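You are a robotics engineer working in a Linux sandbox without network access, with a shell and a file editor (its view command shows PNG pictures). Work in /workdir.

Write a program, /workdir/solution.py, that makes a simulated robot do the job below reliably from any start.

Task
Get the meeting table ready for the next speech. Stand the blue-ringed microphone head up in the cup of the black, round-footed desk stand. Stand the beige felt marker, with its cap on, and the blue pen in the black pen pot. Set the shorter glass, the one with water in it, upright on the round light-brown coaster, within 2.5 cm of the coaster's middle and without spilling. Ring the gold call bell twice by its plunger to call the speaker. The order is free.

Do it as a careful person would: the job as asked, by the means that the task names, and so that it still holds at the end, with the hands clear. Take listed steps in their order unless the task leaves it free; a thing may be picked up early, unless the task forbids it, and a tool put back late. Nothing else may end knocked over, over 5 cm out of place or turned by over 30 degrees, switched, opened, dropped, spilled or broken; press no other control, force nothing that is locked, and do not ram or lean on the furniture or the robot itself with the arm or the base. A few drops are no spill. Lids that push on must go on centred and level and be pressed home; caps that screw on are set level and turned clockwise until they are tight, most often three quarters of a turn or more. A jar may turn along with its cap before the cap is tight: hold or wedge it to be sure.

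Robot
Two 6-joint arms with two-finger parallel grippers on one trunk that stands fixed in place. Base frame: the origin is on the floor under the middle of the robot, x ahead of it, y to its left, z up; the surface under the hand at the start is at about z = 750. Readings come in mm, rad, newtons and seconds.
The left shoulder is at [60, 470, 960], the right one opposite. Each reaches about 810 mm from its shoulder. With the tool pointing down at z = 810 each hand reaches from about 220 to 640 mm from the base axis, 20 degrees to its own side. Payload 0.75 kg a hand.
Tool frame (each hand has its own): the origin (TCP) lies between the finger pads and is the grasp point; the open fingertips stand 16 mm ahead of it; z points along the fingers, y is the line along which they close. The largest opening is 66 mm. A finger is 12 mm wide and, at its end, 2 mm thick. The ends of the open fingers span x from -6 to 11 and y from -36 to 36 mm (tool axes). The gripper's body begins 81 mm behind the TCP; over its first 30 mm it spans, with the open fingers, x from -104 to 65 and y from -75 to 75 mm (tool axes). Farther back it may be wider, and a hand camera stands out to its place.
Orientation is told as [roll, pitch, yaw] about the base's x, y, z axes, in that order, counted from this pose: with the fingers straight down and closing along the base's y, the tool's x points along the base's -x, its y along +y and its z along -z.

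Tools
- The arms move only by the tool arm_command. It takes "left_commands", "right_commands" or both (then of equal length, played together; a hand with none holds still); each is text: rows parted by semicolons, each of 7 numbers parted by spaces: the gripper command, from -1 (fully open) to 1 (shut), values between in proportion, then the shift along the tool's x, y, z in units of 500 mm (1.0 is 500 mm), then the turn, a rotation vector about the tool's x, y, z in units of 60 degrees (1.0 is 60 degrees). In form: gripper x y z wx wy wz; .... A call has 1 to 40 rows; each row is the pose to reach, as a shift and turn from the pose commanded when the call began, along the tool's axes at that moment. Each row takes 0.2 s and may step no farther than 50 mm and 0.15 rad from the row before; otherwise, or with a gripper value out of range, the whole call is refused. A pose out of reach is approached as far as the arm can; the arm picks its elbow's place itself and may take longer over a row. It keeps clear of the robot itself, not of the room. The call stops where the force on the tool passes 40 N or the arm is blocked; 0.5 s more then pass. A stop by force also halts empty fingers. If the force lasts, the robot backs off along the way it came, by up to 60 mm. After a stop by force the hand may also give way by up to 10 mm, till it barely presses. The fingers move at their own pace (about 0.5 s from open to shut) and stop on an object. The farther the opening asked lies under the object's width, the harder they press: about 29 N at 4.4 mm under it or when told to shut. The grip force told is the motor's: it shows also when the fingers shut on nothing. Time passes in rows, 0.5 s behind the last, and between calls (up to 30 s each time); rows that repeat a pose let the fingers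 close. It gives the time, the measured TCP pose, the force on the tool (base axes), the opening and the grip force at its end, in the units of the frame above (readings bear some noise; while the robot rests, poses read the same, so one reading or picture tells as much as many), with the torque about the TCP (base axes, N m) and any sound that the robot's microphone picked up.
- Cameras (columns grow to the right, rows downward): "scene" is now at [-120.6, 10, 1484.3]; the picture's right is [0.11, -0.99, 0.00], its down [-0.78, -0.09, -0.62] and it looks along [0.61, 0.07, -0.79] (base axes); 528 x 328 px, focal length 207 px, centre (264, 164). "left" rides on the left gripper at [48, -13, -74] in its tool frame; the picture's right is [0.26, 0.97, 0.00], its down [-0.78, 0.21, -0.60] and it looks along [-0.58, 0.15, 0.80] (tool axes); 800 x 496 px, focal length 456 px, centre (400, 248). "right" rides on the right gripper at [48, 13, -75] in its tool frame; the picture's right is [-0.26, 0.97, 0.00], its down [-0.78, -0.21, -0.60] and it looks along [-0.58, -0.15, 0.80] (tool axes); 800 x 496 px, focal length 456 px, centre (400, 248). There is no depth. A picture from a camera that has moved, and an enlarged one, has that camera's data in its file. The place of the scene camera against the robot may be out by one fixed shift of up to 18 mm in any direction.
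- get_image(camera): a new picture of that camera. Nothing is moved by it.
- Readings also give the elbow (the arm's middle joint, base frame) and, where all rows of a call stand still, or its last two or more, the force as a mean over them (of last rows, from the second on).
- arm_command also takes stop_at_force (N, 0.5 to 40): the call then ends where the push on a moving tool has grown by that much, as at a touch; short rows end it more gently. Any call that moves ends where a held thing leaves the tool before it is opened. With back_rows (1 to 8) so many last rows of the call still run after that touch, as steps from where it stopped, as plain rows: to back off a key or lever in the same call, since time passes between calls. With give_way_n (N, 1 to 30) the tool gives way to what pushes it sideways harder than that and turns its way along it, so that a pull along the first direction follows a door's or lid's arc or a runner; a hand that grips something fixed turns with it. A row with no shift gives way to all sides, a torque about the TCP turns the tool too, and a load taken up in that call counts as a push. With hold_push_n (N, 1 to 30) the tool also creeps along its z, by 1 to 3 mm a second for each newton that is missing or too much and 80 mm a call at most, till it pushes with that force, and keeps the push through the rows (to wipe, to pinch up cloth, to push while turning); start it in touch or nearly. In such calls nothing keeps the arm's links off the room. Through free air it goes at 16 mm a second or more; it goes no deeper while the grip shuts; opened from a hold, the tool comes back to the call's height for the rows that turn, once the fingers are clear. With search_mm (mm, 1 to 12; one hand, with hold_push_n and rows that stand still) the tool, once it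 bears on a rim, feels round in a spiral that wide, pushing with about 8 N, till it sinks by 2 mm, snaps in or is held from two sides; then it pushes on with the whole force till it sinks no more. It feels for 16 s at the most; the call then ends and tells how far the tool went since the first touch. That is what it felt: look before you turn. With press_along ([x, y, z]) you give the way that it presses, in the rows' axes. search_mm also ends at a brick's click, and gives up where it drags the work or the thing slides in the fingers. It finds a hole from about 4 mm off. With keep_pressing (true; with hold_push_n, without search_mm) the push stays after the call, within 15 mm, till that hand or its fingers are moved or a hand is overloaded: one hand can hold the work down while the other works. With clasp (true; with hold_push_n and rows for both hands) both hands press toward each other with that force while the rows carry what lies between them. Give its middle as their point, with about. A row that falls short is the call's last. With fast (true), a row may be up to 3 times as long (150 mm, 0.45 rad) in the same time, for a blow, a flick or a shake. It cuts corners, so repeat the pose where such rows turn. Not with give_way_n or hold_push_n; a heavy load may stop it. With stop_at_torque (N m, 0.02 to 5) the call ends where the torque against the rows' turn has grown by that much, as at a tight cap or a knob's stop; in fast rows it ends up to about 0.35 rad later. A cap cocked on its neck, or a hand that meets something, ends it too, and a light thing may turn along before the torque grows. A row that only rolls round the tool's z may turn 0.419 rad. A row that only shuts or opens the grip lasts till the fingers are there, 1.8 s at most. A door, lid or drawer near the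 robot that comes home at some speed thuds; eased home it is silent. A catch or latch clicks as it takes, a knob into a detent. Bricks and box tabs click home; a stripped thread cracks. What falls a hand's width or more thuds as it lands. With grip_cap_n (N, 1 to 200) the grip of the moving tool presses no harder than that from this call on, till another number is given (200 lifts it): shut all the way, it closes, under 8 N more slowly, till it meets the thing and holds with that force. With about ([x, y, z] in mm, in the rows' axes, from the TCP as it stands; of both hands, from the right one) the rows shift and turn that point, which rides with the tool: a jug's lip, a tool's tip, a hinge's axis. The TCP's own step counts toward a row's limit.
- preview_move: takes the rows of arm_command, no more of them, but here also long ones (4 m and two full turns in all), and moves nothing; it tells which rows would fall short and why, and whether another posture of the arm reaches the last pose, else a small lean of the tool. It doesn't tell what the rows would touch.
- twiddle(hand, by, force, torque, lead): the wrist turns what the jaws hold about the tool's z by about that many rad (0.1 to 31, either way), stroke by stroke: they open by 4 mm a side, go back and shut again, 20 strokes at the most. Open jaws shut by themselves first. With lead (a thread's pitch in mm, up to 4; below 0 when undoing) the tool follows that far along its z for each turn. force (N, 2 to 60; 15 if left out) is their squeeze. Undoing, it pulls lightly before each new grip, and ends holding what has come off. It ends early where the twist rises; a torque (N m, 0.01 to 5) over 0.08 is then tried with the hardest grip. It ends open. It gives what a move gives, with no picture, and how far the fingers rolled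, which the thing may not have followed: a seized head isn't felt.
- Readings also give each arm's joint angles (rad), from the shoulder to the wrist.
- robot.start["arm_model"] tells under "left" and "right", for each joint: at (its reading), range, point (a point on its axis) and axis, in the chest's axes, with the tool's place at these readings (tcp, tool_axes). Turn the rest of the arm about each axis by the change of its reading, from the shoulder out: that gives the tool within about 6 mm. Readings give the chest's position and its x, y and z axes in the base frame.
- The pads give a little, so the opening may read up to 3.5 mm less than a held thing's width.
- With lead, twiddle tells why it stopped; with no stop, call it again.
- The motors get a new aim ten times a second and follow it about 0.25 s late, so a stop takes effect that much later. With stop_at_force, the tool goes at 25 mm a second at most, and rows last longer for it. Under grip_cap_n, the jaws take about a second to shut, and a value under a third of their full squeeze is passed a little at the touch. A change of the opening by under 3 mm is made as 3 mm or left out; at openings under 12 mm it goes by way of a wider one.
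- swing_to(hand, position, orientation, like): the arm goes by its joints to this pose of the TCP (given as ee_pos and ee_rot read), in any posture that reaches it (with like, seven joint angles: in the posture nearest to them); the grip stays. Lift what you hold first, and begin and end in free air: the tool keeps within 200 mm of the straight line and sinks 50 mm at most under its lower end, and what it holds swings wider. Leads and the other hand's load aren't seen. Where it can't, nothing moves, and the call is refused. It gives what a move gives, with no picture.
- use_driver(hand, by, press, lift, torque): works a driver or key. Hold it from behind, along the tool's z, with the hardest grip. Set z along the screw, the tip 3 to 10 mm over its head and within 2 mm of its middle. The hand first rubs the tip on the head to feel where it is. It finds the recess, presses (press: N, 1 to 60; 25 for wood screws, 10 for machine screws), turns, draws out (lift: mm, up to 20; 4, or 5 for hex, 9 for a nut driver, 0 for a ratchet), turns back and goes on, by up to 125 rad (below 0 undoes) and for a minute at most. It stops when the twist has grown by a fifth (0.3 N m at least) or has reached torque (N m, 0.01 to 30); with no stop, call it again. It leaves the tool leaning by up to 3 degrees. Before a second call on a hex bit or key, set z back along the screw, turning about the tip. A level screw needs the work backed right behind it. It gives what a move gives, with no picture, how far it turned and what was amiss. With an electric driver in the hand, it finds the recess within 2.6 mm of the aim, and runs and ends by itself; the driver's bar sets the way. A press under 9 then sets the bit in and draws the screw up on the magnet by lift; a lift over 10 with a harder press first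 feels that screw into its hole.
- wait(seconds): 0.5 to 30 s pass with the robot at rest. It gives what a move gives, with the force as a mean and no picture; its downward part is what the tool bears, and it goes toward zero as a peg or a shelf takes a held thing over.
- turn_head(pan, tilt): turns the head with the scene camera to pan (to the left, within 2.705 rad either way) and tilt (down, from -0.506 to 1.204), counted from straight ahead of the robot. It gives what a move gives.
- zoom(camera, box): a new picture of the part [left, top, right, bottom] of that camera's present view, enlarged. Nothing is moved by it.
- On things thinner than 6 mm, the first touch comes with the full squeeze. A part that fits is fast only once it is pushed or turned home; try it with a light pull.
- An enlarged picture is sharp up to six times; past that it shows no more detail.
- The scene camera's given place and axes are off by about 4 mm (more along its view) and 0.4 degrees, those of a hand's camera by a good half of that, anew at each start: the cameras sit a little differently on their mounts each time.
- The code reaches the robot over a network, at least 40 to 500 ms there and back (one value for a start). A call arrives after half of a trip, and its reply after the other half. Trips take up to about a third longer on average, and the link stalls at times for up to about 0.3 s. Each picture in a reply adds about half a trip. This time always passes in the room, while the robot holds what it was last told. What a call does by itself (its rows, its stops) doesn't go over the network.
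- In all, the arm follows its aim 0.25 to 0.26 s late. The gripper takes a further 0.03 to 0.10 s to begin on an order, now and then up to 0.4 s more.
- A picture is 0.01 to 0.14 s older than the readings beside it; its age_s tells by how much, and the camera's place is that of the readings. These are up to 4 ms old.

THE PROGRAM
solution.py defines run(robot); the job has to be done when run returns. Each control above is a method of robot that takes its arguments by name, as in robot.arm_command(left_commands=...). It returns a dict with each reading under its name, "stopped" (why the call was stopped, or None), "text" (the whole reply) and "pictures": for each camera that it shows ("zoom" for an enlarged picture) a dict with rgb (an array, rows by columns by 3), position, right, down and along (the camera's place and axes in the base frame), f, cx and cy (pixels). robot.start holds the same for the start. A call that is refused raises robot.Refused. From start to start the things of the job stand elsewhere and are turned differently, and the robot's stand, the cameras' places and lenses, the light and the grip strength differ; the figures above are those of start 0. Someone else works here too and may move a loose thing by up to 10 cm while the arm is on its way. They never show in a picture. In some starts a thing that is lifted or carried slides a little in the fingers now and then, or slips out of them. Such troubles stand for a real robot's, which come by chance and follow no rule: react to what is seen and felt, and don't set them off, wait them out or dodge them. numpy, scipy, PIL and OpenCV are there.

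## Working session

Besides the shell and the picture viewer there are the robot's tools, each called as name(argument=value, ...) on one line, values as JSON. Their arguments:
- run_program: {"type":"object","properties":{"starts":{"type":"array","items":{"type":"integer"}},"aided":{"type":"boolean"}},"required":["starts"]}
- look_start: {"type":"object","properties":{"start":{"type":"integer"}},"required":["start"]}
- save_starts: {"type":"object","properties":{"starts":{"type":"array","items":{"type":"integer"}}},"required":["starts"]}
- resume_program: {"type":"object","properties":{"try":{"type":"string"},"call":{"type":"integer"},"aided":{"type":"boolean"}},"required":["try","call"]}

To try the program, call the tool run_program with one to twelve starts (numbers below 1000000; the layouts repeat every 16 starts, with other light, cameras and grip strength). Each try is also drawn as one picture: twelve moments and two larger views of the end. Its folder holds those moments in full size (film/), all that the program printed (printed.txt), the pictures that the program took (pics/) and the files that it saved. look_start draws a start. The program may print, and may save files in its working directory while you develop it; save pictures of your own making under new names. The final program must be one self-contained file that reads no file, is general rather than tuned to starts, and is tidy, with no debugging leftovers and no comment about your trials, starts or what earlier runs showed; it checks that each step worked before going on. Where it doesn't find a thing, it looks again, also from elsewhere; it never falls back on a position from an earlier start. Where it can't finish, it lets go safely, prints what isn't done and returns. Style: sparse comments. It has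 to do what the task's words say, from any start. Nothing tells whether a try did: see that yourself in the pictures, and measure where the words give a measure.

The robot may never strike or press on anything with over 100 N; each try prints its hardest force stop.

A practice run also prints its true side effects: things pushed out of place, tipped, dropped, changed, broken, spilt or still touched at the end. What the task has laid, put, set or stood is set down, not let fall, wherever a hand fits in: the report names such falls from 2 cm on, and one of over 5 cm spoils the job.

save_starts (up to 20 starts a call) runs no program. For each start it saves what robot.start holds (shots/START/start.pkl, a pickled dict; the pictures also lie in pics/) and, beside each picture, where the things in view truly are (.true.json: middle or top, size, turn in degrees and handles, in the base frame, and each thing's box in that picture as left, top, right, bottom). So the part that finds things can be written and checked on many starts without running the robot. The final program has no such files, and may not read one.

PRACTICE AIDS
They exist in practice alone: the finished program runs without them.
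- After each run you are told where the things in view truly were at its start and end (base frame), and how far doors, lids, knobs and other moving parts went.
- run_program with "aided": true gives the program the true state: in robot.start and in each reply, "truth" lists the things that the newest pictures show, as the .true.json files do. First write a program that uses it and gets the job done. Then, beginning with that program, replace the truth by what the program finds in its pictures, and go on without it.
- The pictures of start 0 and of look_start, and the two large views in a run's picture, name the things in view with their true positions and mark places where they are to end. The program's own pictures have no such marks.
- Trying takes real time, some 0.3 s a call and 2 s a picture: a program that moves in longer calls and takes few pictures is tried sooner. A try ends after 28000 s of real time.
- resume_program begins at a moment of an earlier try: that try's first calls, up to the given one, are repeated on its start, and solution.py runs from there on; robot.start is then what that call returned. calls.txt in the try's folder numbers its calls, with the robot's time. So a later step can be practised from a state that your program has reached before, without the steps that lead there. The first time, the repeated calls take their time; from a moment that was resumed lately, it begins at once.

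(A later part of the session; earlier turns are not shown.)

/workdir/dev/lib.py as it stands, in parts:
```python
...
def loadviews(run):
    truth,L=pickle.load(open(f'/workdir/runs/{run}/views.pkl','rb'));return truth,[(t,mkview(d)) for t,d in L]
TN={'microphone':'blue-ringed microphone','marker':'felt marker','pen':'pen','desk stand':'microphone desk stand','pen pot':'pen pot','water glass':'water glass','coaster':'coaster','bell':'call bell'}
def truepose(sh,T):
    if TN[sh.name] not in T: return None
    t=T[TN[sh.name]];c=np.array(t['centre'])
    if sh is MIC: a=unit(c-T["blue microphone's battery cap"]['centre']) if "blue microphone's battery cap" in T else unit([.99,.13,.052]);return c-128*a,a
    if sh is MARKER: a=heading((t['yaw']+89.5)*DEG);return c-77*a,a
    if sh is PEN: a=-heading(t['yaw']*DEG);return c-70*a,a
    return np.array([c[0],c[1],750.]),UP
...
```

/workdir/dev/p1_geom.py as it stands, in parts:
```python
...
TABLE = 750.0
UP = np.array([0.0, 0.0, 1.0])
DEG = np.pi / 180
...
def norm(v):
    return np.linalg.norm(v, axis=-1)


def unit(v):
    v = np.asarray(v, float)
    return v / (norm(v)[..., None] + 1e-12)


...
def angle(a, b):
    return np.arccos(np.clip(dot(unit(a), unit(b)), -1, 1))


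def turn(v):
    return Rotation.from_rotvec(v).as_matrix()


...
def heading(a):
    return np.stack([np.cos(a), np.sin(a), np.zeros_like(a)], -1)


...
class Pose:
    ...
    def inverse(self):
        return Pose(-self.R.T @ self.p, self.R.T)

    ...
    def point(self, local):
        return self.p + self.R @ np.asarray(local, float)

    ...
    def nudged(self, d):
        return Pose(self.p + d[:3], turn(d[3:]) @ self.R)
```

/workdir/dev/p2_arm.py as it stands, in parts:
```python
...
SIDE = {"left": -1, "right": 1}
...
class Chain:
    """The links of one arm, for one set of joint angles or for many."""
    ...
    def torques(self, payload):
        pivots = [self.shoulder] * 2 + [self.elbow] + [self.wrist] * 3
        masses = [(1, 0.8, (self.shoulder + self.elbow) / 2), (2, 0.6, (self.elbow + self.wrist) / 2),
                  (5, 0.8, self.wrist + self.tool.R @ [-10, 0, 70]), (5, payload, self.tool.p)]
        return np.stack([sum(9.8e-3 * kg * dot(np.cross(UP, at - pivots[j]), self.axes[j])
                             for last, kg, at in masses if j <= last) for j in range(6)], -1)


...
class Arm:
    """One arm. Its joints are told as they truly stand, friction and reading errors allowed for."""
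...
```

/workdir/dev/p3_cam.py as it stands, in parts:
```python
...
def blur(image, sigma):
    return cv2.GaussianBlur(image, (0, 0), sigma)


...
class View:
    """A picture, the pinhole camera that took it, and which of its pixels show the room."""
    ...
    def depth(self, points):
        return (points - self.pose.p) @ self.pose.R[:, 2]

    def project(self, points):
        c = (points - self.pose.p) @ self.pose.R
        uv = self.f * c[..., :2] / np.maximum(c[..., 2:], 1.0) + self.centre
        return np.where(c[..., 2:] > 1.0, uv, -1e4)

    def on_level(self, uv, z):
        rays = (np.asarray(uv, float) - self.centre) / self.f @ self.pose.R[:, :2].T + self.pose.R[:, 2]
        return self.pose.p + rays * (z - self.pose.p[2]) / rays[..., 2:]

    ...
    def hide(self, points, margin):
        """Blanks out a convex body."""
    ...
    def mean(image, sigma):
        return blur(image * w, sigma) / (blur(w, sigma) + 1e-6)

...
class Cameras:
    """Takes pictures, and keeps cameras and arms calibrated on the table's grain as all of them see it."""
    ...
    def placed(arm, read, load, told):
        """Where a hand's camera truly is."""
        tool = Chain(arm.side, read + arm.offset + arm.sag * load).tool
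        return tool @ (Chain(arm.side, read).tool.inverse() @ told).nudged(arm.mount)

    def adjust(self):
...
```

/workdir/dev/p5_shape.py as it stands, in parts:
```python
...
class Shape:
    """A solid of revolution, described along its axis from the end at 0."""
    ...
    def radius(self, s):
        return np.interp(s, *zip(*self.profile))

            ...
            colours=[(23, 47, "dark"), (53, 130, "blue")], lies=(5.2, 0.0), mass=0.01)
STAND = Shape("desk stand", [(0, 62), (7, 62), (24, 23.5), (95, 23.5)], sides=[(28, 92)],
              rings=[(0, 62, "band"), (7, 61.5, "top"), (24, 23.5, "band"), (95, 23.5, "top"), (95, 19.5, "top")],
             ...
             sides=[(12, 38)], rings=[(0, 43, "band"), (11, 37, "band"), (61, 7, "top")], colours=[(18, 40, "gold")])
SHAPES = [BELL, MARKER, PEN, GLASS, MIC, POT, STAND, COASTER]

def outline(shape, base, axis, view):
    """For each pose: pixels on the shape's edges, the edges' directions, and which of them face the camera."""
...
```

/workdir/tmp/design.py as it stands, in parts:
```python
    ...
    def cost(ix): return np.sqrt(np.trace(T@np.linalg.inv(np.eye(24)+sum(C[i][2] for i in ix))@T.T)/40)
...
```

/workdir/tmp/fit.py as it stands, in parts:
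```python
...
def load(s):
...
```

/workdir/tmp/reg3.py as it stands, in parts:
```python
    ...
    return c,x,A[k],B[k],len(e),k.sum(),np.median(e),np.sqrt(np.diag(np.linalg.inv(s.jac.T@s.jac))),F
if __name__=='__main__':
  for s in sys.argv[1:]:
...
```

View /workdir/tmp/m.png

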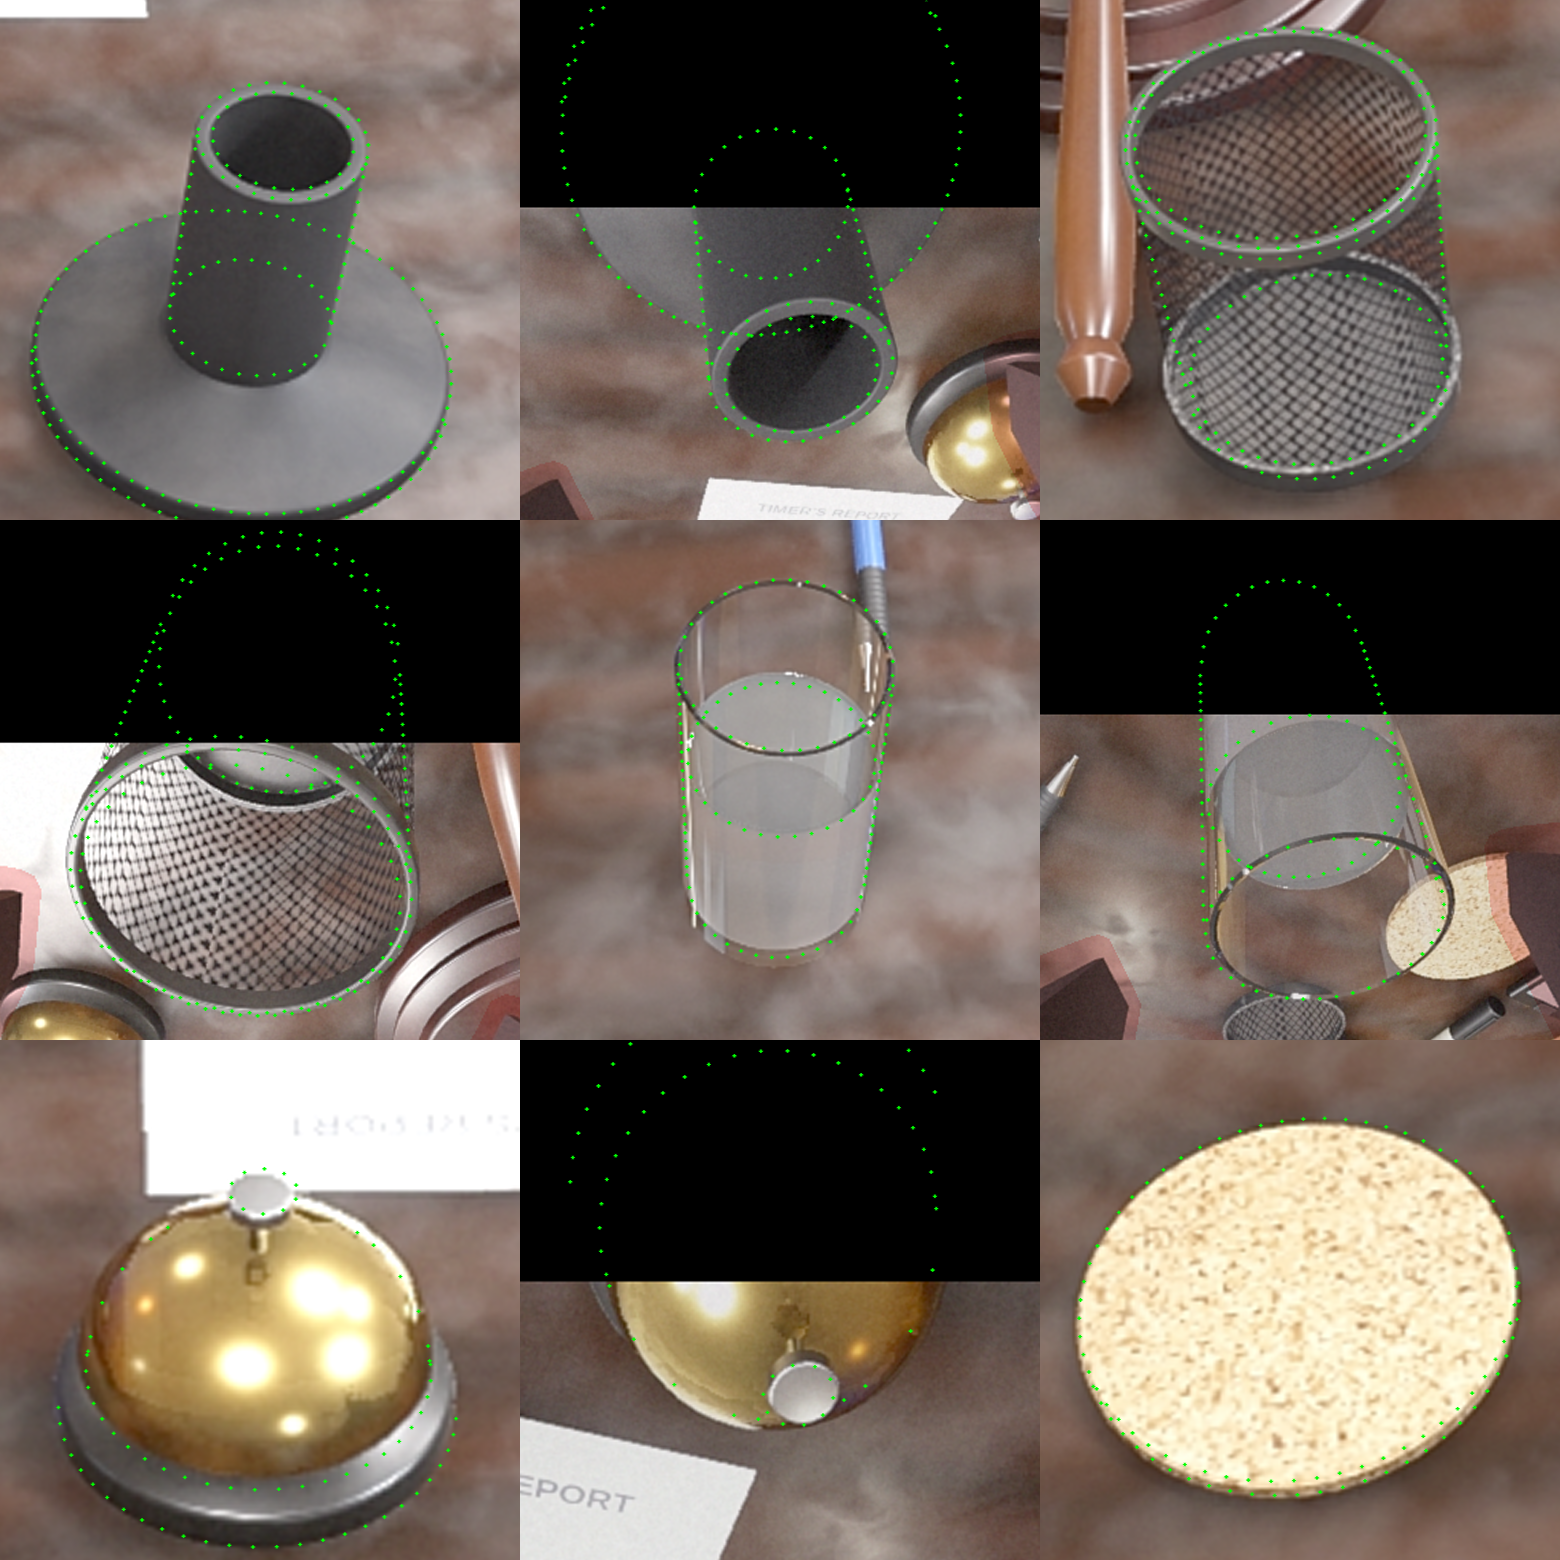

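```bash
cd /workdir
python - <<'E'
import re
s=open('dev/p5_shape.py').read()
a=s.index('STAND = Shape');b=s.index('SHAPES =')
s=s[:a]+'''STAND = Shape("desk stand", [(0, 62), (6.5, 62), (19, 24.2), (95, 23.6)], sides=[(24, 92)],
              rings=[(0, 61.5, "band"), (6.5, 61.5, "top"), (20, 24.2, "band"), (95, 23.6, "top"), (95, 19.5, "top")],
              colours=[(9, 90, "dark")], spacing=6)
POT = Shape("pen pot", [(0, 40), (98, 40)], sides=[(10, 90)],
            rings=[(0, 40, "band"), (8, 39.5, "whole"), (98, 38, "whole"), (91, 40, "band"), (97, 40, "whole")],
            colours=[(8, 90, "dark")], spacing=6)
GLASS = Shape("water glass", [(0, 28.5), (120, 31.5)], sides=[(8, 116)],
              rings=[(120, 31, "whole"), (120, 31.1, "whole"), (74, 28.5, "whole"), (2, 28, "band")],
              colours=[], mass=0.35)
COASTER = Shape("coaster", [(0, 50), (6, 50)], sides=[], rings=[(5.5, 49.7, "top"), (0, 49.7, "band")],
                colours=[(6, 6, "cork")])
BELL = Shape("bell", [(0, 43), (8, 43), (13, 37), (21, 36), (29, 32.5), (37, 25), (43, 15), (46, 3), (58, 3),
                      (58.1, 7), (61, 7)], sides=[(14, 38)],
             rings=[(0, 42.5, "band"), (14, 37, "band"), (60, 7, "top")], colours=[(18, 40, "gold")], spacing=4)
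'''+s[b:]
open('dev/p5_shape.py','w').write(s)
E
cat > dev/p6_see.py <<'E'


# ------------------------------------------------------------------ seeing


def ramp(x, low, high):
    return np.clip((x - low) / (high - low), 0, 1)


def edge_layer(view, sigma):
    """The direction of the picture's edges (as doubled angles), whatever their contrast."""
    if "edges" not in view.layers:
        level = blur(np.log(view.rgb.astype(np.float32) / 255 + 0.08), 0.8)
        gx, gy = cv2.Sobel(level, -1, 1, 0) / 8, cv2.Sobel(level, -1, 0, 1) / 8
        gx, gy = gx - 0.8 * blur(gx, 4), gy - 0.8 * blur(gy, 4)
        xx, yy, xy = (gx * gx).mean(-1), (gy * gy).mean(-1), (gx * gy).mean(-1)
        weight = view.free / (xx + yy + 0.018**2 + 0.5 * blur(xx + yy, 2.5))
        view.layers["edges"] = np.dstack([(xx - yy) * weight, 2 * xy * weight, view.free]).astype(np.float32)
    sigma = 2 ** (round(2 * np.log2(max(sigma, 0.7))) / 2)
    if sigma not in view.layers:
        view.layers[sigma] = blur(view.layers["edges"], sigma)
    return view.layers[sigma]


def colour_layer(view, name):
    if name not in view.layers:
        r, g, b = np.moveaxis(blur(view.rgb.astype(np.float32) / 255, 1.2), -1, 0)
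        warmth, bright = (r - b) / (r + b + 0.1), np.maximum(np.maximum(r, g), b)
        share = {
            "blue": lambda: ramp(-warmth, 0.10, 0.22),
            "pale": lambda: ramp(g, 0.35, 0.6) * ramp(warmth, -0.12, -0.05) * ramp(warmth, 0.35, 0.25),
            "dark": lambda: ramp(bright, 0.65, 0.4) * ramp(np.abs(warmth), 0.25, 0.12),
            "cork": lambda: ramp(bright, 0.35, 0.55) * ramp(warmth, 0.03, 0.09),
            "gold": lambda: ramp((g - b) / (g + b + 0.1), 0.1, 0.22) * ramp(g / (r + 0.01), 0.5, 0.65),
        }[name]()
        view.layers[name] = np.dstack([share * view.free, view.free]).astype(np.float32)
    return view.layers[name]


def sample(layer, pixels):
    return np.moveaxis(cv2.remap(layer, pixels.astype(np.float32), None, cv2.INTER_LINEAR), -1, 0)


def colour_spots(shape, base, axis, view, first, last):
    s = np.linspace(first, last, 12)
    middle = base[:, None] + s[:, None] * axis[:, None]
    if first == last:
        return middle + heading(np.arange(12) * 2.4) * np.linspace(0.3, 0.85, 12)[:, None] * shape.widest
    sideways = unit(np.cross(axis, view.pose.p - base))[:, None]
    a = np.tile([-0.5, 0.0, 0.5], 4)[:, None]
    return middle + shape.radius(s)[:, None] * (np.cos(a) * np.cross(sideways, axis[:, None]) + np.sin(a) * sideways)


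def evidence(shape, base, axis, views, slack):
    """For each pose: how well the outline fits, how well the colours fit, and how much of it is in view."""
    edges, seen, whole = np.zeros((3, len(base)))
    colours, spots = np.zeros((2, len(shape.colours), len(base)))
    for view in views:
        pixels, tangent, shows = outline(shape, base, axis, view)
        tx, ty = np.moveaxis(unit(tangent), -1, 0)
        c, s, free = sample(edge_layer(view, slack * view.f / max(np.median(view.depth(base)), 80)), pixels)
        edges += ((c * (ty * ty - tx * tx) - 2 * s * tx * ty) * shows).sum(-1)
        seen += (free * shows).sum(-1)
        whole = np.maximum(whole, shows.sum(-1))
        for k, (first, last, name) in enumerate(shape.colours):
            share, free = sample(colour_layer(view, name),
                                 view.project(colour_spots(shape, base, axis, view, first, last)))
            colours[k] += share.sum(-1)
            spots[k] += free.sum(-1)
    colour = ((colours + 0.4) / (spots + 1)).prod(0) ** (1 / max(len(colours), 1))
    return edges / np.maximum(seen, 0.4 * whole + 1), colour, seen / (whole + 1)


def likeness(shape, base, axis, views, slack):
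    scores = []
    for first in range(0, len(base), 2000):
        edges, colour, _ = evidence(shape, base[first:first + 2000], axis[first:first + 2000], views, slack)
        scores.append((edges + 0.03) * (0.15 + 0.85 * colour))
    return np.concatenate(scores)


@dataclass
class Thing:
    shape: Shape
    base: np.ndarray
    axis: np.ndarray
    score: float = 0.0
    seen: float = 0.0

    def at(self, s):
        return self.base + np.multiply.outer(s, self.axis)

    def moved(self, pose):
        return Thing(self.shape, pose.point(self.base), pose.R @ self.axis, self.score, self.seen)

    def gap(self, other):
        ends = [0, self.shape.length]
        return norm(self.at(ends) - other.at(ends)).max()

    def rated(self, views):
        pose = self.shape, self.base[None], self.axis[None], views, 0.7
        return Thing(self.shape, self.base, self.axis, likeness(*pose)[0], evidence(*pose)[2][0])


def fit(shape, poses, starts, spread, views, cost=None, tries=4):
    """The best of a family of poses: the likeliest starting values are refined by ever finer sampling."""
    rng = np.random.default_rng(0)

    def rate(x, slack):
        score = likeness(shape, *poses(x), views, slack)
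        return score - (cost(x) * np.abs(score).max() if cost else 0)

    scores, results = rate(starts, 2.2), []
    for _ in range(min(tries, len(starts))):
        x, cloud = starts[np.argmax(scores)], np.diag(np.square(spread, dtype=float))
        scores = np.where(norm((starts - x) / spread) < 2.5, -np.inf, scores)
        for slack in (2.2, 2.2, 1.3, 1.3, 0.7, 0.7, 0.7):
            tried = rng.multivariate_normal(x, cloud, 60 * len(x))
            elite = tried[np.argsort(rate(tried, slack))[-8 * len(x):]]
            cloud = 0.8 * np.cov(elite.T) + 0.2 * cloud
            x = elite.mean(0)
        results.append((rate(x[None], 0.7)[0], x))
    base, axis = poses(max(results, key=lambda r: r[0])[1][None])
    return Thing(shape, base[0], axis[0]).rated(views)


def grid(*ranges):
    return np.stack(np.meshgrid(*ranges, indexing="ij"), -1).reshape(-1, len(ranges)).astype(float)


def resting(shape, level=TABLE):
    """Poses on a level surface, by the middle's x and y and, for what lies, the heading."""
    def poses(x):
        base = np.c_[x[:, :2], np.full(len(x), level)]
        if not shape.lies:
            return base, np.tile(UP, (len(x), 1))
        flat = heading(x[:, 2])
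        return base - flat * shape.length / 2 + UP * shape.lies[0], unit(flat + UP * shape.lies[1])
    return poses


def track(thing, views, level=TABLE):
    """A resting thing, looked for close to where it was."""
    shape, (x, y, _) = thing.shape, thing.at(thing.shape.length / 2)
    ranges = [x + np.arange(-9, 10, 3), y + np.arange(-9, 10, 3)]
    if shape.lies:
        ranges.append(np.arctan2(thing.axis[1], thing.axis[0]) + np.arange(-2, 3) * 0.04)
    return fit(shape, resting(shape, level), grid(*ranges), np.array([2, 2, 0.03])[:len(ranges)], views, tries=1)


def search(shape, views, low, high):
    """A resting thing, looked for everywhere between two corners."""
    starts = grid(np.arange(low[0], high[0], 4), np.arange(low[1], high[1], 4))
    if shape.lies:
        first, last, name = shape.colours[-1]
        mark = (first + last) / 2
        height = TABLE + shape.lies[0] + mark * shape.lies[1] + 0.7 * shape.radius(mark)
        spots = np.c_[starts, np.full(len(starts), height)][None]
        share = np.max([sample(colour_layer(v, name), v.project(spots))[0, 0] for v in views], 0)
        starts = starts[share > 0.3]
        turns = np.arange(0, 360, 4) * DEG
        starts = np.c_[np.repeat(starts, len(turns), 0), np.tile(turns, len(starts))]
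        starts[:, :2] += heading(starts[:, 2])[:, :2] * (shape.length / 2 - mark)
        starts = by_colour(shape, resting(shape), starts, views)
    if not len(starts):
        return None
    return fit(shape, resting(shape), starts, np.array([3, 3, 0.04])[:starts.shape[1]], views, tries=5)


def by_colour(shape, poses, starts, views, keep=12000):
    """Thins out starting values by a quick look at the colours along and beside the axis."""
    if len(starts) <= keep:
        return starts
    base, axis = poses(starts)
    score = np.zeros(len(starts))
    for view, (first, last, name) in itertools.product(views, shape.colours):
        beside = unit(np.cross(axis, view.pose.p - base)) * (shape.widest + 5)
        for s, (offset, weight) in itertools.product(np.linspace(first, last, 3), ((0, 1), (1, -0.4), (-1, -0.4))):
            u, v = view.project(base + s * axis + offset * beside).round().astype(int).T
            layer = colour_layer(view, name)[..., 0]
            inside = (u >= 0) & (v >= 0) & (u < layer.shape[1]) & (v < layer.shape[0])
            score[inside] += weight * layer[v[inside], u[inside]] * (offset == 0 or name != "dark")
    return starts[np.argsort(score)[-keep:]]
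E
cat > tmp/t.py <<'E'
exec(open('dev/lib.py').read())
for run in sys.argv[1:]:
    T,L=loadviews(run);V=dict(L);S=V['scene',''];print(run)
    for sh in SHAPES:
        t=time.time();th=search(sh,[S],(260,-420),(770,290));dt=time.time()-t
        tp=truepose(sh,T);tr=Thing(sh,*tp)
        # best rival elsewhere
        S2=copy.copy(S);S2.layers={};S2.free=S.free.copy();S2.hide(tr.at(np.linspace(0,sh.length,5)),sh.widest+6)
        rv=search(sh,[S2],(260,-420),(770,290))
        print('  %-12s %.2f seen %.2f'%(sh.name,th.score,th.seen),th.at(sh.length/2)-tr.at(sh.length/2),'%.1f'%np.degrees(angle(th.axis,tr.axis)),'t %.1f'%dt,np.ravel(evidence(sh,th.base[None],th.axis[None],[S],.7))[:2],'| rival',rv and ('%.2f'%rv.score,rv.base.round()),
          '| hand',[('%.2f %.2f'%(h.score,h.seen),(h.base-tr.base)[:2]) for k,v in L if k[1]==TN[sh.name] for h in [track(th,[v])]])
E
python tmp/t.py 005_start0 005_start4 005_start7
```

```text
005_start0
  bell         0.48 seen 0.99 [-0.33  0.79  0.  ] 0.0 t 0.9 [0.56 0.79] | rival ('0.10', array([ 256., -302.,  750.])) | hand [('0.15 0.23', array([0.01, 1.44]))]
  marker       0.54 seen 0.99 [-1.91  1.05  0.4 ] 0.6 t 1.6 [0.53 0.95] | rival ('0.24', array([ 223., -258.,  758.])) | hand [('0.25 0.32', array([0.11, 3.59]))]
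  pen          0.41 seen 0.99 [-2.84  0.03  0.2 ] 0.8 t 0.3 [0.43 0.87] | rival ('0.12', array([ 331., -262.,  755.])) | hand [('0.25 0.40', array([-3.71, -0.7 ]))]
  water glass  0.45 seen 0.99 [-0.59 -0.02  0.  ] 0.0 t 0.9 [0.42 1.  ] | rival ('0.23', array([549., -87., 750.])) | hand [('0.40 0.83', array([-2.01,  1.59]))]
  microphone   0.35 seen 0.99 [-0.92 -0.01 -0.12] 0.2 t 0.5 [0.45 0.68] | rival ('0.13', array([536.,  58., 763.])) | hand [('0.23 0.44', array([-3.37, -0.04]))]
  pen pot      0.47 seen 0.99 [-1.64  0.88  0.  ] 0.0 t 1.1 [0.46 0.95] | rival ('0.19', array([ 742., -327.,  750.])) | hand [('0.24 0.68', array([ 1.53, -0.61])), ('0.33 0.55', array([-1.81,  0.22]))]
  desk stand   0.56 seen 0.99 [-0.49  0.75  0.  ] 0.0 t 1.0 [0.55 0.95] | rival ('0.14', array([543.,  54., 750.])) | hand [('0.39 0.56', array([-0.71,  0.73]))]
  coaster      0.57 seen 0.99 [-1.24  0.35  0.  ] 0.0 t 0.6 [0.56 0.95] | rival ('0.23', array([663., -96., 750.])) | hand [('0.28 0.28', array([-1.7,  1.2]))]
005_start4
  bell         0.48 seen 0.99 [0.83 1.98 0.  ] 0.0 t 0.8 [0.56 0.79] | rival ('0.09', array([415.,  53., 750.])) | hand [('0.24 0.24', array([0.82, 2.86]))]
  marker       0.55 seen 0.99 [-2.36  1.3   0.4 ] 0.3 t 0.9 [0.54 0.95] | rival ('0.24', array([441., 190., 758.])) | hand [('0.24 0.34', array([2.62, 2.7 ]))]
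  pen          0.35 seen 0.99 [-0.75 -0.32  0.2 ] 1.8 t 0.2 [0.35 0.91] | rival ('0.12', array([ 334., -262.,  755.])) | hand [('0.29 0.44', array([-1.15, -1.48]))]
  water glass  0.41 seen 0.99 [0.74 0.58 0.  ] 0.0 t 0.9 [0.38 1.  ] | rival ('0.22', array([549., -88., 750.])) | hand [('0.44 0.84', array([0.47, 1.81]))]
  microphone   0.37 seen 0.99 [ 1.09 -0.13 -0.12] 0.2 t 0.5 [0.43 0.77] | rival ('0.13', array([ 628., -203.,  763.])) | hand [('0.22 0.45', array([-0.96,  0.05]))]
  pen pot      0.47 seen 0.99 [-1.46  1.33  0.  ] 0.0 t 1.1 [0.47 0.95] | rival ('0.22', array([ 743., -326.,  750.])) | hand [('0.34 0.68', array([-1.65,  1.47])), ('0.30 0.66', array([-0.51,  3.17]))]
  desk stand   0.56 seen 0.99 [1.31 1.74 0.  ] 0.0 t 1.1 [0.55 0.95] | rival ('0.15', array([525.,  92., 750.])) | hand [('0.40 0.57', array([1.31, 1.89]))]
  coaster      0.58 seen 0.99 [-0.72  0.65  0.  ] 0.0 t 0.6 [0.57 0.95] | rival ('0.17', array([664., -94., 750.])) | hand [('0.29 0.30', array([-0.81,  1.16]))]
005_start7
  bell         0.48 seen 0.99 [-3.07 -7.13  0.  ] 0.0 t 0.8 [0.55 0.8 ] | rival ('0.14', array([288., 283., 750.])) | hand [('0.25 0.26', array([-2.79, -7.77]))]
  marker       0.53 seen 0.99 [-1.46 -5.04  0.4 ] 1.1 t 1.4 [0.54 0.93] | rival ('0.24', array([ 220., -314.,  758.])) | hand [('0.28 0.39', array([ 6.41, -6.75]))]
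  pen          0.42 seen 0.99 [-3.51 -4.38  0.2 ] 0.4 t 0.3 [0.43 0.89] | rival ('0.12', array([ 328., -320.,  755.])) | hand [('0.21 0.31', array([-3.47, -6.2 ]))]
  water glass  0.49 seen 0.99 [-2.37 -4.83  0.  ] 0.0 t 0.8 [0.46 1.  ] | rival ('0.23', array([706.,  97., 750.])) | hand [('0.42 0.80', array([-2.78, -4.  ]))]
  microphone   0.33 seen 0.99 [-4.91 -5.09 -0.12] 0.5 t 0.4 [0.42 0.69] | rival ('0.16', array([ 437., -318.,  763.])) | hand [('0.23 0.42', array([-5.7 , -4.52]))]
  pen pot      0.47 seen 0.99 [-2.02 -5.6   0.  ] 0.0 t 1.0 [0.47 0.94] | rival ('0.17', array([ 525., -296.,  750.])) | hand [('0.35 0.72', array([-1.54, -5.19])), ('0.30 0.60', array([-2.12, -6.79]))]
  desk stand   0.55 seen 0.99 [-4.54 -6.17  0.  ] 0.0 t 1.0 [0.55 0.95] | rival ('0.15', array([544.,  -1., 750.])) | hand [('0.39 0.52', array([-4.64, -6.77]))]
  coaster      0.57 seen 0.99 [-2.31 -4.79  0.  ] 0.0 t 0.6 [0.56 0.95] | rival ('0.21', array([ 660., -154.,  750.])) | hand [('0.28 0.32', array([-1.66, -4.84]))]
```

```bash
cd /workdir; grep -v -e settle -e moves runs/005_start7/out.txt | cut -c1-220; cat > tmp/t.py <<'E'
exec(open('dev/lib.py').read())
for s in [1,2,3,6]:
    start,LOG=pickle.load(open(f'runs/003_start{s}/log.pkl','rb'))
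    sc,O=pickle.load(open(f'tmp/cal_003_start{s}.pkl','rb'))
    class FR: pass
    r=FR();r.start=start
    T={t['name']:t for t in LOG[0][2]['truth']+start['truth'] if 'centre' in t}
    tiles=[View(l[2]['pictures']['zoom']) for l in LOG if l[0]=='zoom']
    for sub in (O,O[:5]+O[-5:]):
        arms=[Arm(r,h) for h in SIDE];c=Cameras.__new__(Cameras);c.arms=arms;c.whole=View(sc);c.errors=np.zeros(42);c.sightings=[]
        for o in sub:
            a=arms[o['h']=='right'];v=View(o['pic']);k=slice(None,None,len(o['A'])//100+1)
            c.sightings.append(((a,o['q'],a.load(o['q']),v.pose),v,c.whole.project(o['A'][k]),o['B'][k]))
        c.adjust();c.adjust()
        scene=c.whole.at(c.head)
        res=[(l.at(c.placed(*sg)).on_level(px,750)-scene.on_level(sp,750))[:,:2] for sg,l,sp,px in c.sightings]
        print(s,'rms',np.sqrt(np.mean(np.vstack(res)**2)).round(2),c.errors[:6],np.degrees(arms[0].offset),np.degrees(arms[1].offset))
        for t in tiles: t.pose=c.head
        print('    ',*[(sh.name[:5],(track(Thing(sh,*truepose(sh,T)),tiles).base-truepose(sh,T)[0])[:2]) for sh in (BELL,POT,STAND,COASTER,GLASS) if truepose(sh,T)])
E
python tmp/t.py
```

```text
16 scene
23 left True 66
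29 left True 79
37 left True 76
44 left True 75
51 left True 74
60 right True 83
67 right True 78
75 right True 99
81 right True 97
89 right True 90
91 [-0.17  0.34 -0.27  0.46  1.07  0.07  0.71  0.28 -0.35 -0.4  -0.33  0.53  0.    0.11 -0.24 -0.1  -0.53 -2.23 -0.95  0.85  0.94 -0.7  -0.03 -0.04  0.06  0.32 -0.4  -0.78  0.36 -0.08 -0.   -0.51  2.41
 -0.13 -0.48 -0.45 -1.21 -0.7   0.63  0.3  -0.73 -0.06]
98 left felt marker 25 False swing miss [-0.39  0.04 -0.46] cal change [0. 0. 0.]
144 left pen pot 25 True swing miss [0.48 0.26 0.07] cal change [-0.47  1.36 -0.4 ]
188 left coaster 25 True swing miss [-0.66  0.06  0.88] cal change [-0.28  0.27 -0.23]
230 right blue-ringed microphone 25 True swing miss [-0.3   0.54 -0.13] cal change [-0.03 -0.12  0.56]
267 right water glass 25 True swing miss [ 0.28 -1.62 -1.14] cal change [ 0.12  0.13 -0.15]
310 right pen 25 True swing miss [-0.36 -1.08 -0.31] cal change [-0.03 -0.17  0.09]
355 right pen pot 25 True swing miss [-0.7   0.67  1.77] cal change [ 0.12 -0.03  0.08]
395 right call bell 25 True swing miss [ -1.    -2.13 -13.39] cal change [-0.16  0.17  0.15]
441 right microphone desk stand 25 True swing miss [ 0.98 -0.11  0.2 ] cal change [-0.23  0.07  0.17]
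483 [-0.26  0.3  -0.07  0.76  1.23  0.11  0.69  0.51 -0.55 -0.41 -0.31  0.63 -0.   -0.54  1.39 -0.2  -0.18 -2.55 -0.79  0.71  0.41 -0.69  0.27  0.76  0.12  0.22 -0.17 -0.77  0.39 -0.04  0.   -0.29  1.15
  0.21 -0.08  0.46 -1.28 -0.74  0.47  0.02 -0.56 -0.21] [[-0.05  0.07  0.14 -0.12  0.    0.1 ]
 [ 0.1  -0.04 -0.14  0.02 -0.21  0.04]] [[-0.03 -0.14 -0.07  0.02 -0.18 -0.05]
 [ 0.01 -0.13  0.21  0.29  0.08  0.04]]
1 rms 0.37 [ 0.88  0.75  0.44 -0.59  0.32  0.38] [-0.52 -0.07 -0.48  1.28 -0.59  0.91] [-1.07 -0.16 -0.16  2.8  -0.82 -2.  ]
     ('pen p', array([3.53, 0.74])) ('desk ', array([4.13, 1.04])) ('coast', array([4.37, 0.76])) ('water', array([5.09, 1.62]))
1 rms 0.39 [ 0.83  0.57  0.2  -0.2   0.04  0.31] [-0.48 -0.03 -0.33  1.31 -0.55  0.74] [-1.   -0.19  0.12  2.81 -0.84 -2.49]
     ('pen p', array([3.59, 0.38])) ('desk ', array([3.41, 1.26])) ('coast', array([4.4 , 0.64])) ('water', array([4.32, 1.68]))
2 rms 0.47 [-1.32  0.88  0.5   0.35  1.45 -2.17] [ 1.87 -0.39  0.26 -3.14 -2.06 -3.07] [-1.19  0.29  0.29  1.59  3.81 -0.17]
     ('bell', array([-6.53, -7.2 ])) ('pen p', array([-4.1 , -3.54])) ('desk ', array([-8.45, -5.65])) ('coast', array([-3.28, -1.9 ])) ('water', array([-4.86, -2.66]))
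2 rms 0.32 [-0.9   1.11 -0.    0.21  1.32 -2.48] [ 1.78  0.18 -1.8  -3.09 -2.34 -3.58] [-1.18  0.85 -1.17  1.59  3.95  0.37]
     ('bell', array([-6.15, -6.68])) ('pen p', array([-2.7 , -3.58])) ('desk ', array([-7.86, -4.2 ])) ('coast', array([-1.3 , -1.85])) ('water', array([-3.28, -1.52]))
3 rms 0.43 [-1.32  0.4   1.16  0.42 -0.58  1.9 ] [-0.11 -0.38  1.2  -1.3   1.77  1.23] [ 0.91  0.14  0.16 -0.85 -0.14  2.02]
     ('bell', array([-3.7 ,  5.22])) ('pen p', array([-6.12,  4.94])) ('desk ', array([-2.77,  4.68])) ('coast', array([-6.46,  3.23])) ('water', array([-3.92,  2.27]))
3 rms 0.31 [-1.18  0.46  1.07  0.38 -0.47  1.87] [-0.07 -0.16  0.39 -1.34  1.81  1.07] [ 0.88  0.74 -0.01 -0.79 -0.14  1.88]
     ('bell', array([-4.26,  5.79])) ('pen p', array([-6.41,  5.15])) ('desk ', array([-3.16,  5.38])) ('coast', array([-6.45,  3.41])) ('water', array([-3.84,  2.74]))
6 rms 0.47 [0.96 0.03 0.29 1.14 0.96 0.  ] [-0.03  0.16 -1.29  0.64  1.27  2.05] [-0.82 -0.7   0.72  2.03  1.    1.78]
     ('bell', array([-5.34, -1.02])) ('pen p', array([-4.58, -0.11])) ('desk ', array([-5.97,  0.01])) ('coast', array([-4.51,  0.22])) ('water', array([-3.9 ,  0.56]))
6 rms 0.38 [ 0.9  -0.03  0.44  0.99  0.97 -0.  ] [ 0.03 -0.28 -0.57  0.61  1.21  2.07] [-0.92 -0.88  0.49  1.95  0.82  1.42]
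     ('bell', array([-4.35, -2.75])) ('pen p', array([-3.95, -1.35])) ('desk ', array([-5.1 , -1.88])) ('coast', array([-4.16, -1.07])) ('water', array([-3.58, -0.99]))
```

```bash
cd /workdir; cat > tmp/fit3.py <<'E'
exec(open('dev/lib.py').read())
def load(s):
    start,LOG=pickle.load(open(f'runs/003_start{s}/log.pkl','rb'))
    sc,O=pickle.load(open(f'tmp/cal_003_start{s}.pkl','rb'))
    T={t['name']:t for t in LOG[0][2]['truth']+start['truth'] if 'centre' in t}
    tiles=[View(l[2]['pictures']['zoom']) for l in LOG if l[0]=='zoom'];W=View(sc)
    anchors=[]
    for sh,z in ((BELL,20),(POT,55),(STAND,45),(COASTER,4),(GLASS,100)):
        tp=truepose(sh,T)
        if tp is None: continue
        th=fit(sh,resting(sh),grid(tp[0][0]+np.arange(-40,40,3),tp[0][1]+np.arange(-40,40,3)),np.array([3,3]),tiles)
        anchors.append((W.project(th.base+UP*z),tp[0]+UP*z))
    for o in O:
        k=slice(None,None,len(o['A'])//60+1);o['su']=W.project(o['A'][k]);o['B']=o['B'][k];o['v']=View(o['pic']);sd=SIDE[o['h']];c=Chain(sd,o['q']);o['tau']=c.torques(0);o['rel']=c.tool.inverse()@o['v'].pose
        o['lag']=np.clip((o['q']-o['qc']-np.radians([0,1.4,.4,0,0,0]))/np.radians([.15,.8,.4,.2,.2,.2]),-1,1)
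    return W,O,anchors
n=48
def tool(o,y,opt):
    sd=SIDE[o['h']];dq=y[:6]*3*DEG
    if 'g' in opt: dq=dq+y[12:18]*o['tau']*np.repeat([.2,1.5],3)*DEG
    if 's' in opt: dq=dq+y[18:24]*np.tanh(o['tau']/.02)*DEG*.3*[0,0,0,1,1,1]
    if 'b' in opt: dq=dq+y[24:30]*o['lag']*DEG*.2
    if 'q' in opt: dq=dq+y[38:44]*(o['q']-[.7,.4,1.4,0,1,0])*.5*DEG
    c=Chain(sd,o['q']+dq);t=c.tool
    if 'L' in opt: t=t+unit(c.elbow-c.shoulder)*y[35]*2+unit(c.wrist-c.elbow)*y[36]*2
    if 'T' in opt: R=turn([y[33]*.5*DEG,y[34]*.5*DEG,0]);t=Pose(c.shoulder+R@(t.p-c.shoulder),R@t.R)
    if 'W' in opt: R=turn(t.R@[y[44]*DEG,y[45]*DEG,0]);t=Pose(t.p+(R-np.eye(3))@(t.p-c.wrist),R@t.R)
    if 'B' in opt: t=t+y[30:33]*5
    return t
def solveit(D,opt,anchor=False,sub=None):
    W,O,A=D;O=sub or O
    def f(x,split=False):
        S=W.at(W.pose.nudged(x[:6]*np.repeat([10,.4*DEG],3)));out=[]
        for o in O:
            y=x[6+n*(o['h']=='left'):][:n]
            c=o['v'].at(tool(o,y,opt)@o['rel'].nudged(y[6:12]*np.repeat([3,.4*DEG],3)))
            out.append((c.on_level(o['B'],750)-S.on_level(o['su'],750))[:,:2])
        an=np.array([(S.on_level(u,p[2])-p)[:2] for u,p in A])
        if split: return out,an,S
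        return np.r_[np.concatenate(out).ravel()/.5,x,an.ravel()/.5*anchor]
    r=optimize.least_squares(f,np.zeros(6+2*n),method='lm')
    e,an,S=f(r.x,True)
    return r.x,np.sqrt(np.mean(np.concatenate(e)**2)),an,2*r.cost,S
if __name__=='__main__':
  D={s:load(s) for s in (1,2,3,6)};pickle.dump(D,open('tmp/D.pkl','wb'))
  for opt in ['g','gB','gT','gL','gs','gb','gq','gW','gBTLsbqW']:
    R=[solveit(d,opt) for d in D.values()]
    print(opt.ljust(9),*['%.3f %d %s |'%(r[1],r[3],r[2].mean(0).round(1)) for r in R],flush=True)
  for d in D.values():
    x,rms,an,cost,_=solveit(d,'gB',True);print('anchored',rms,cost,np.abs(an).max(),x[:6])
    for y in(x[6:6+n],x[6+n:]): print('   off',y[:6]*3,'mount',y[6:12],'base',y[30:33]*5,'g',y[12:18])
E
time python tmp/fit3.py
```

```text
g         0.371 1560 [4.4 1. ] | 0.469 2579 [-5.6 -4.3] | 0.461 2456 [-4.5  4.1] | 0.476 2433 [-5.1 -0.2] |
gB        0.321 1169 [ 3.4 -0.4] | 0.458 2448 [-4.3 -1.2] | 0.455 2387 [-3.9  0.3] | 0.454 2212 [-6.3 -0.4] |
gT        0.366 1523 [4.2 1.4] | 0.371 1623 [-4.8 -4.3] | 0.457 2420 [-4.4  3.7] | 0.359 1385 [-3.8  0.8] |
gL        0.327 1216 [3.  1.3] | 0.448 2355 [-5.9 -4.2] | 0.455 2398 [-4.2  4.1] | 0.458 2257 [-6.2 -1.1] |
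gs        0.355 1433 [4.4 0.9] | 0.455 2427 [-5.4 -4.3] | 0.456 2403 [-4.6  4.2] | 0.470 2385 [-5.2 -0.3] |
gb        0.363 1493 [4.2 1. ] | 0.434 2210 [-5.6 -5.1] | 0.457 2415 [-4.6  4.1] | 0.447 2141 [-4.6  0.9] |
gq        0.345 1350 [3.7 0.2] | 0.435 2233 [-5.7 -4.8] | 0.455 2400 [-4.3  4.3] | 0.464 2314 [-4.6  0.8] |
gW        0.370 1558 [4.4 1. ] | 0.469 2578 [-5.6 -4.3] | 0.461 2454 [-4.6  4.1] | 0.476 2432 [-5.1 -0.2] |
gBTLsbqW  0.297 1013 [-0.3 -0.4] | 0.299 1072 [-6.9 -1.3] | 0.417 2101 [-16.1   2.5] | 0.307 1028 [-8.9  2.1] |
anchored 0.3205731011752677 1174.5792748199003 0.673485613200441 [ 0.34  0.68  0.57 -0.53  0.31  0.25]
   off [-1.04 -0.19 -0.26  2.83 -0.71 -2.49] mount [ 1.07 -0.38 -0.34  0.3  -0.37 -0.51] base [-4.46 -2.   -1.99] g [ 0.    0.06  0.23 -0.18 -0.08 -0.72]
   off [-0.39  0.31 -0.56  1.31 -0.54  0.92] mount [-0.84 -0.46 -0.68  0.82 -0.16  0.25] base [-3.94  1.03 -0.29] g [ 0.   -0.08  0.24 -0.08 -0.13 -0.52]
anchored 0.45766746111841516 2453.792843823036 0.3851124734807172 [-0.81  0.43  0.43  0.27  1.39  0.02]
   off [-0.28  0.21  0.36  1.59  3.9  -0.01] mount [ 0.1   0.58 -1.11  0.31  0.84  0.9 ] base [12.64 -2.15 -1.62] g [ 0.   -0.03 -1.08 -0.12 -0.21 -1.39]
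   off [ 1.03 -0.51  0.2  -3.17 -1.9  -2.91] mount [-1.14  0.41  0.05  0.21 -0.33  1.29] base [-1.45 -2.14 -3.47] g [ 0.    0.1   0.74 -0.01 -0.33  0.38]
anchored 0.45456865434522026 2405.443034856777 1.4061943695211312 [-0.73  0.65  1.15  0.57 -0.54  0.18]
   off [ 0.16 -0.21  0.43 -0.85 -0.18  1.87] mount [-0.46 -0.27 -0.21  0.12  0.57  0.14] base [-0.06  2.19  0.28] g [ 0.    0.05 -0.37  0.23  0.18  0.29]
   off [ 0.6  -0.43  1.19 -1.28  1.76  1.18] mount [-0.29  0.08 -0.11  0.2  -0.51  0.46] base [11.73  0.71  0.35] g [ 0.    0.15 -0.71  0.02  0.03 -0.18]
anchored 0.4539724481784191 2221.6101325845634 0.616998625284964 [ 1.36 -0.18  0.28  1.08  0.87  0.57]
   off [-0.51 -0.75  0.69  2.01  1.08  1.66] mount [ 0.11 -0.68 -0.66 -0.21 -0.22 -0.1 ] base [ 6.73 -2.46 -2.42] g [ 0.    0.25 -0.17 -0.38 -0.34  0.08]
   off [-0.14  0.18 -1.22  0.62  1.32  2.23] mount [-0.06  0.11 -1.38  0.07  0.1   0.55] base [ 3.01 -0.41 -1.33] g [ 0.   -0.08  1.61 -0.42 -0.69  0.04]
real	2m28.106s
user	2m26.643s
sys	0m0.536s
```

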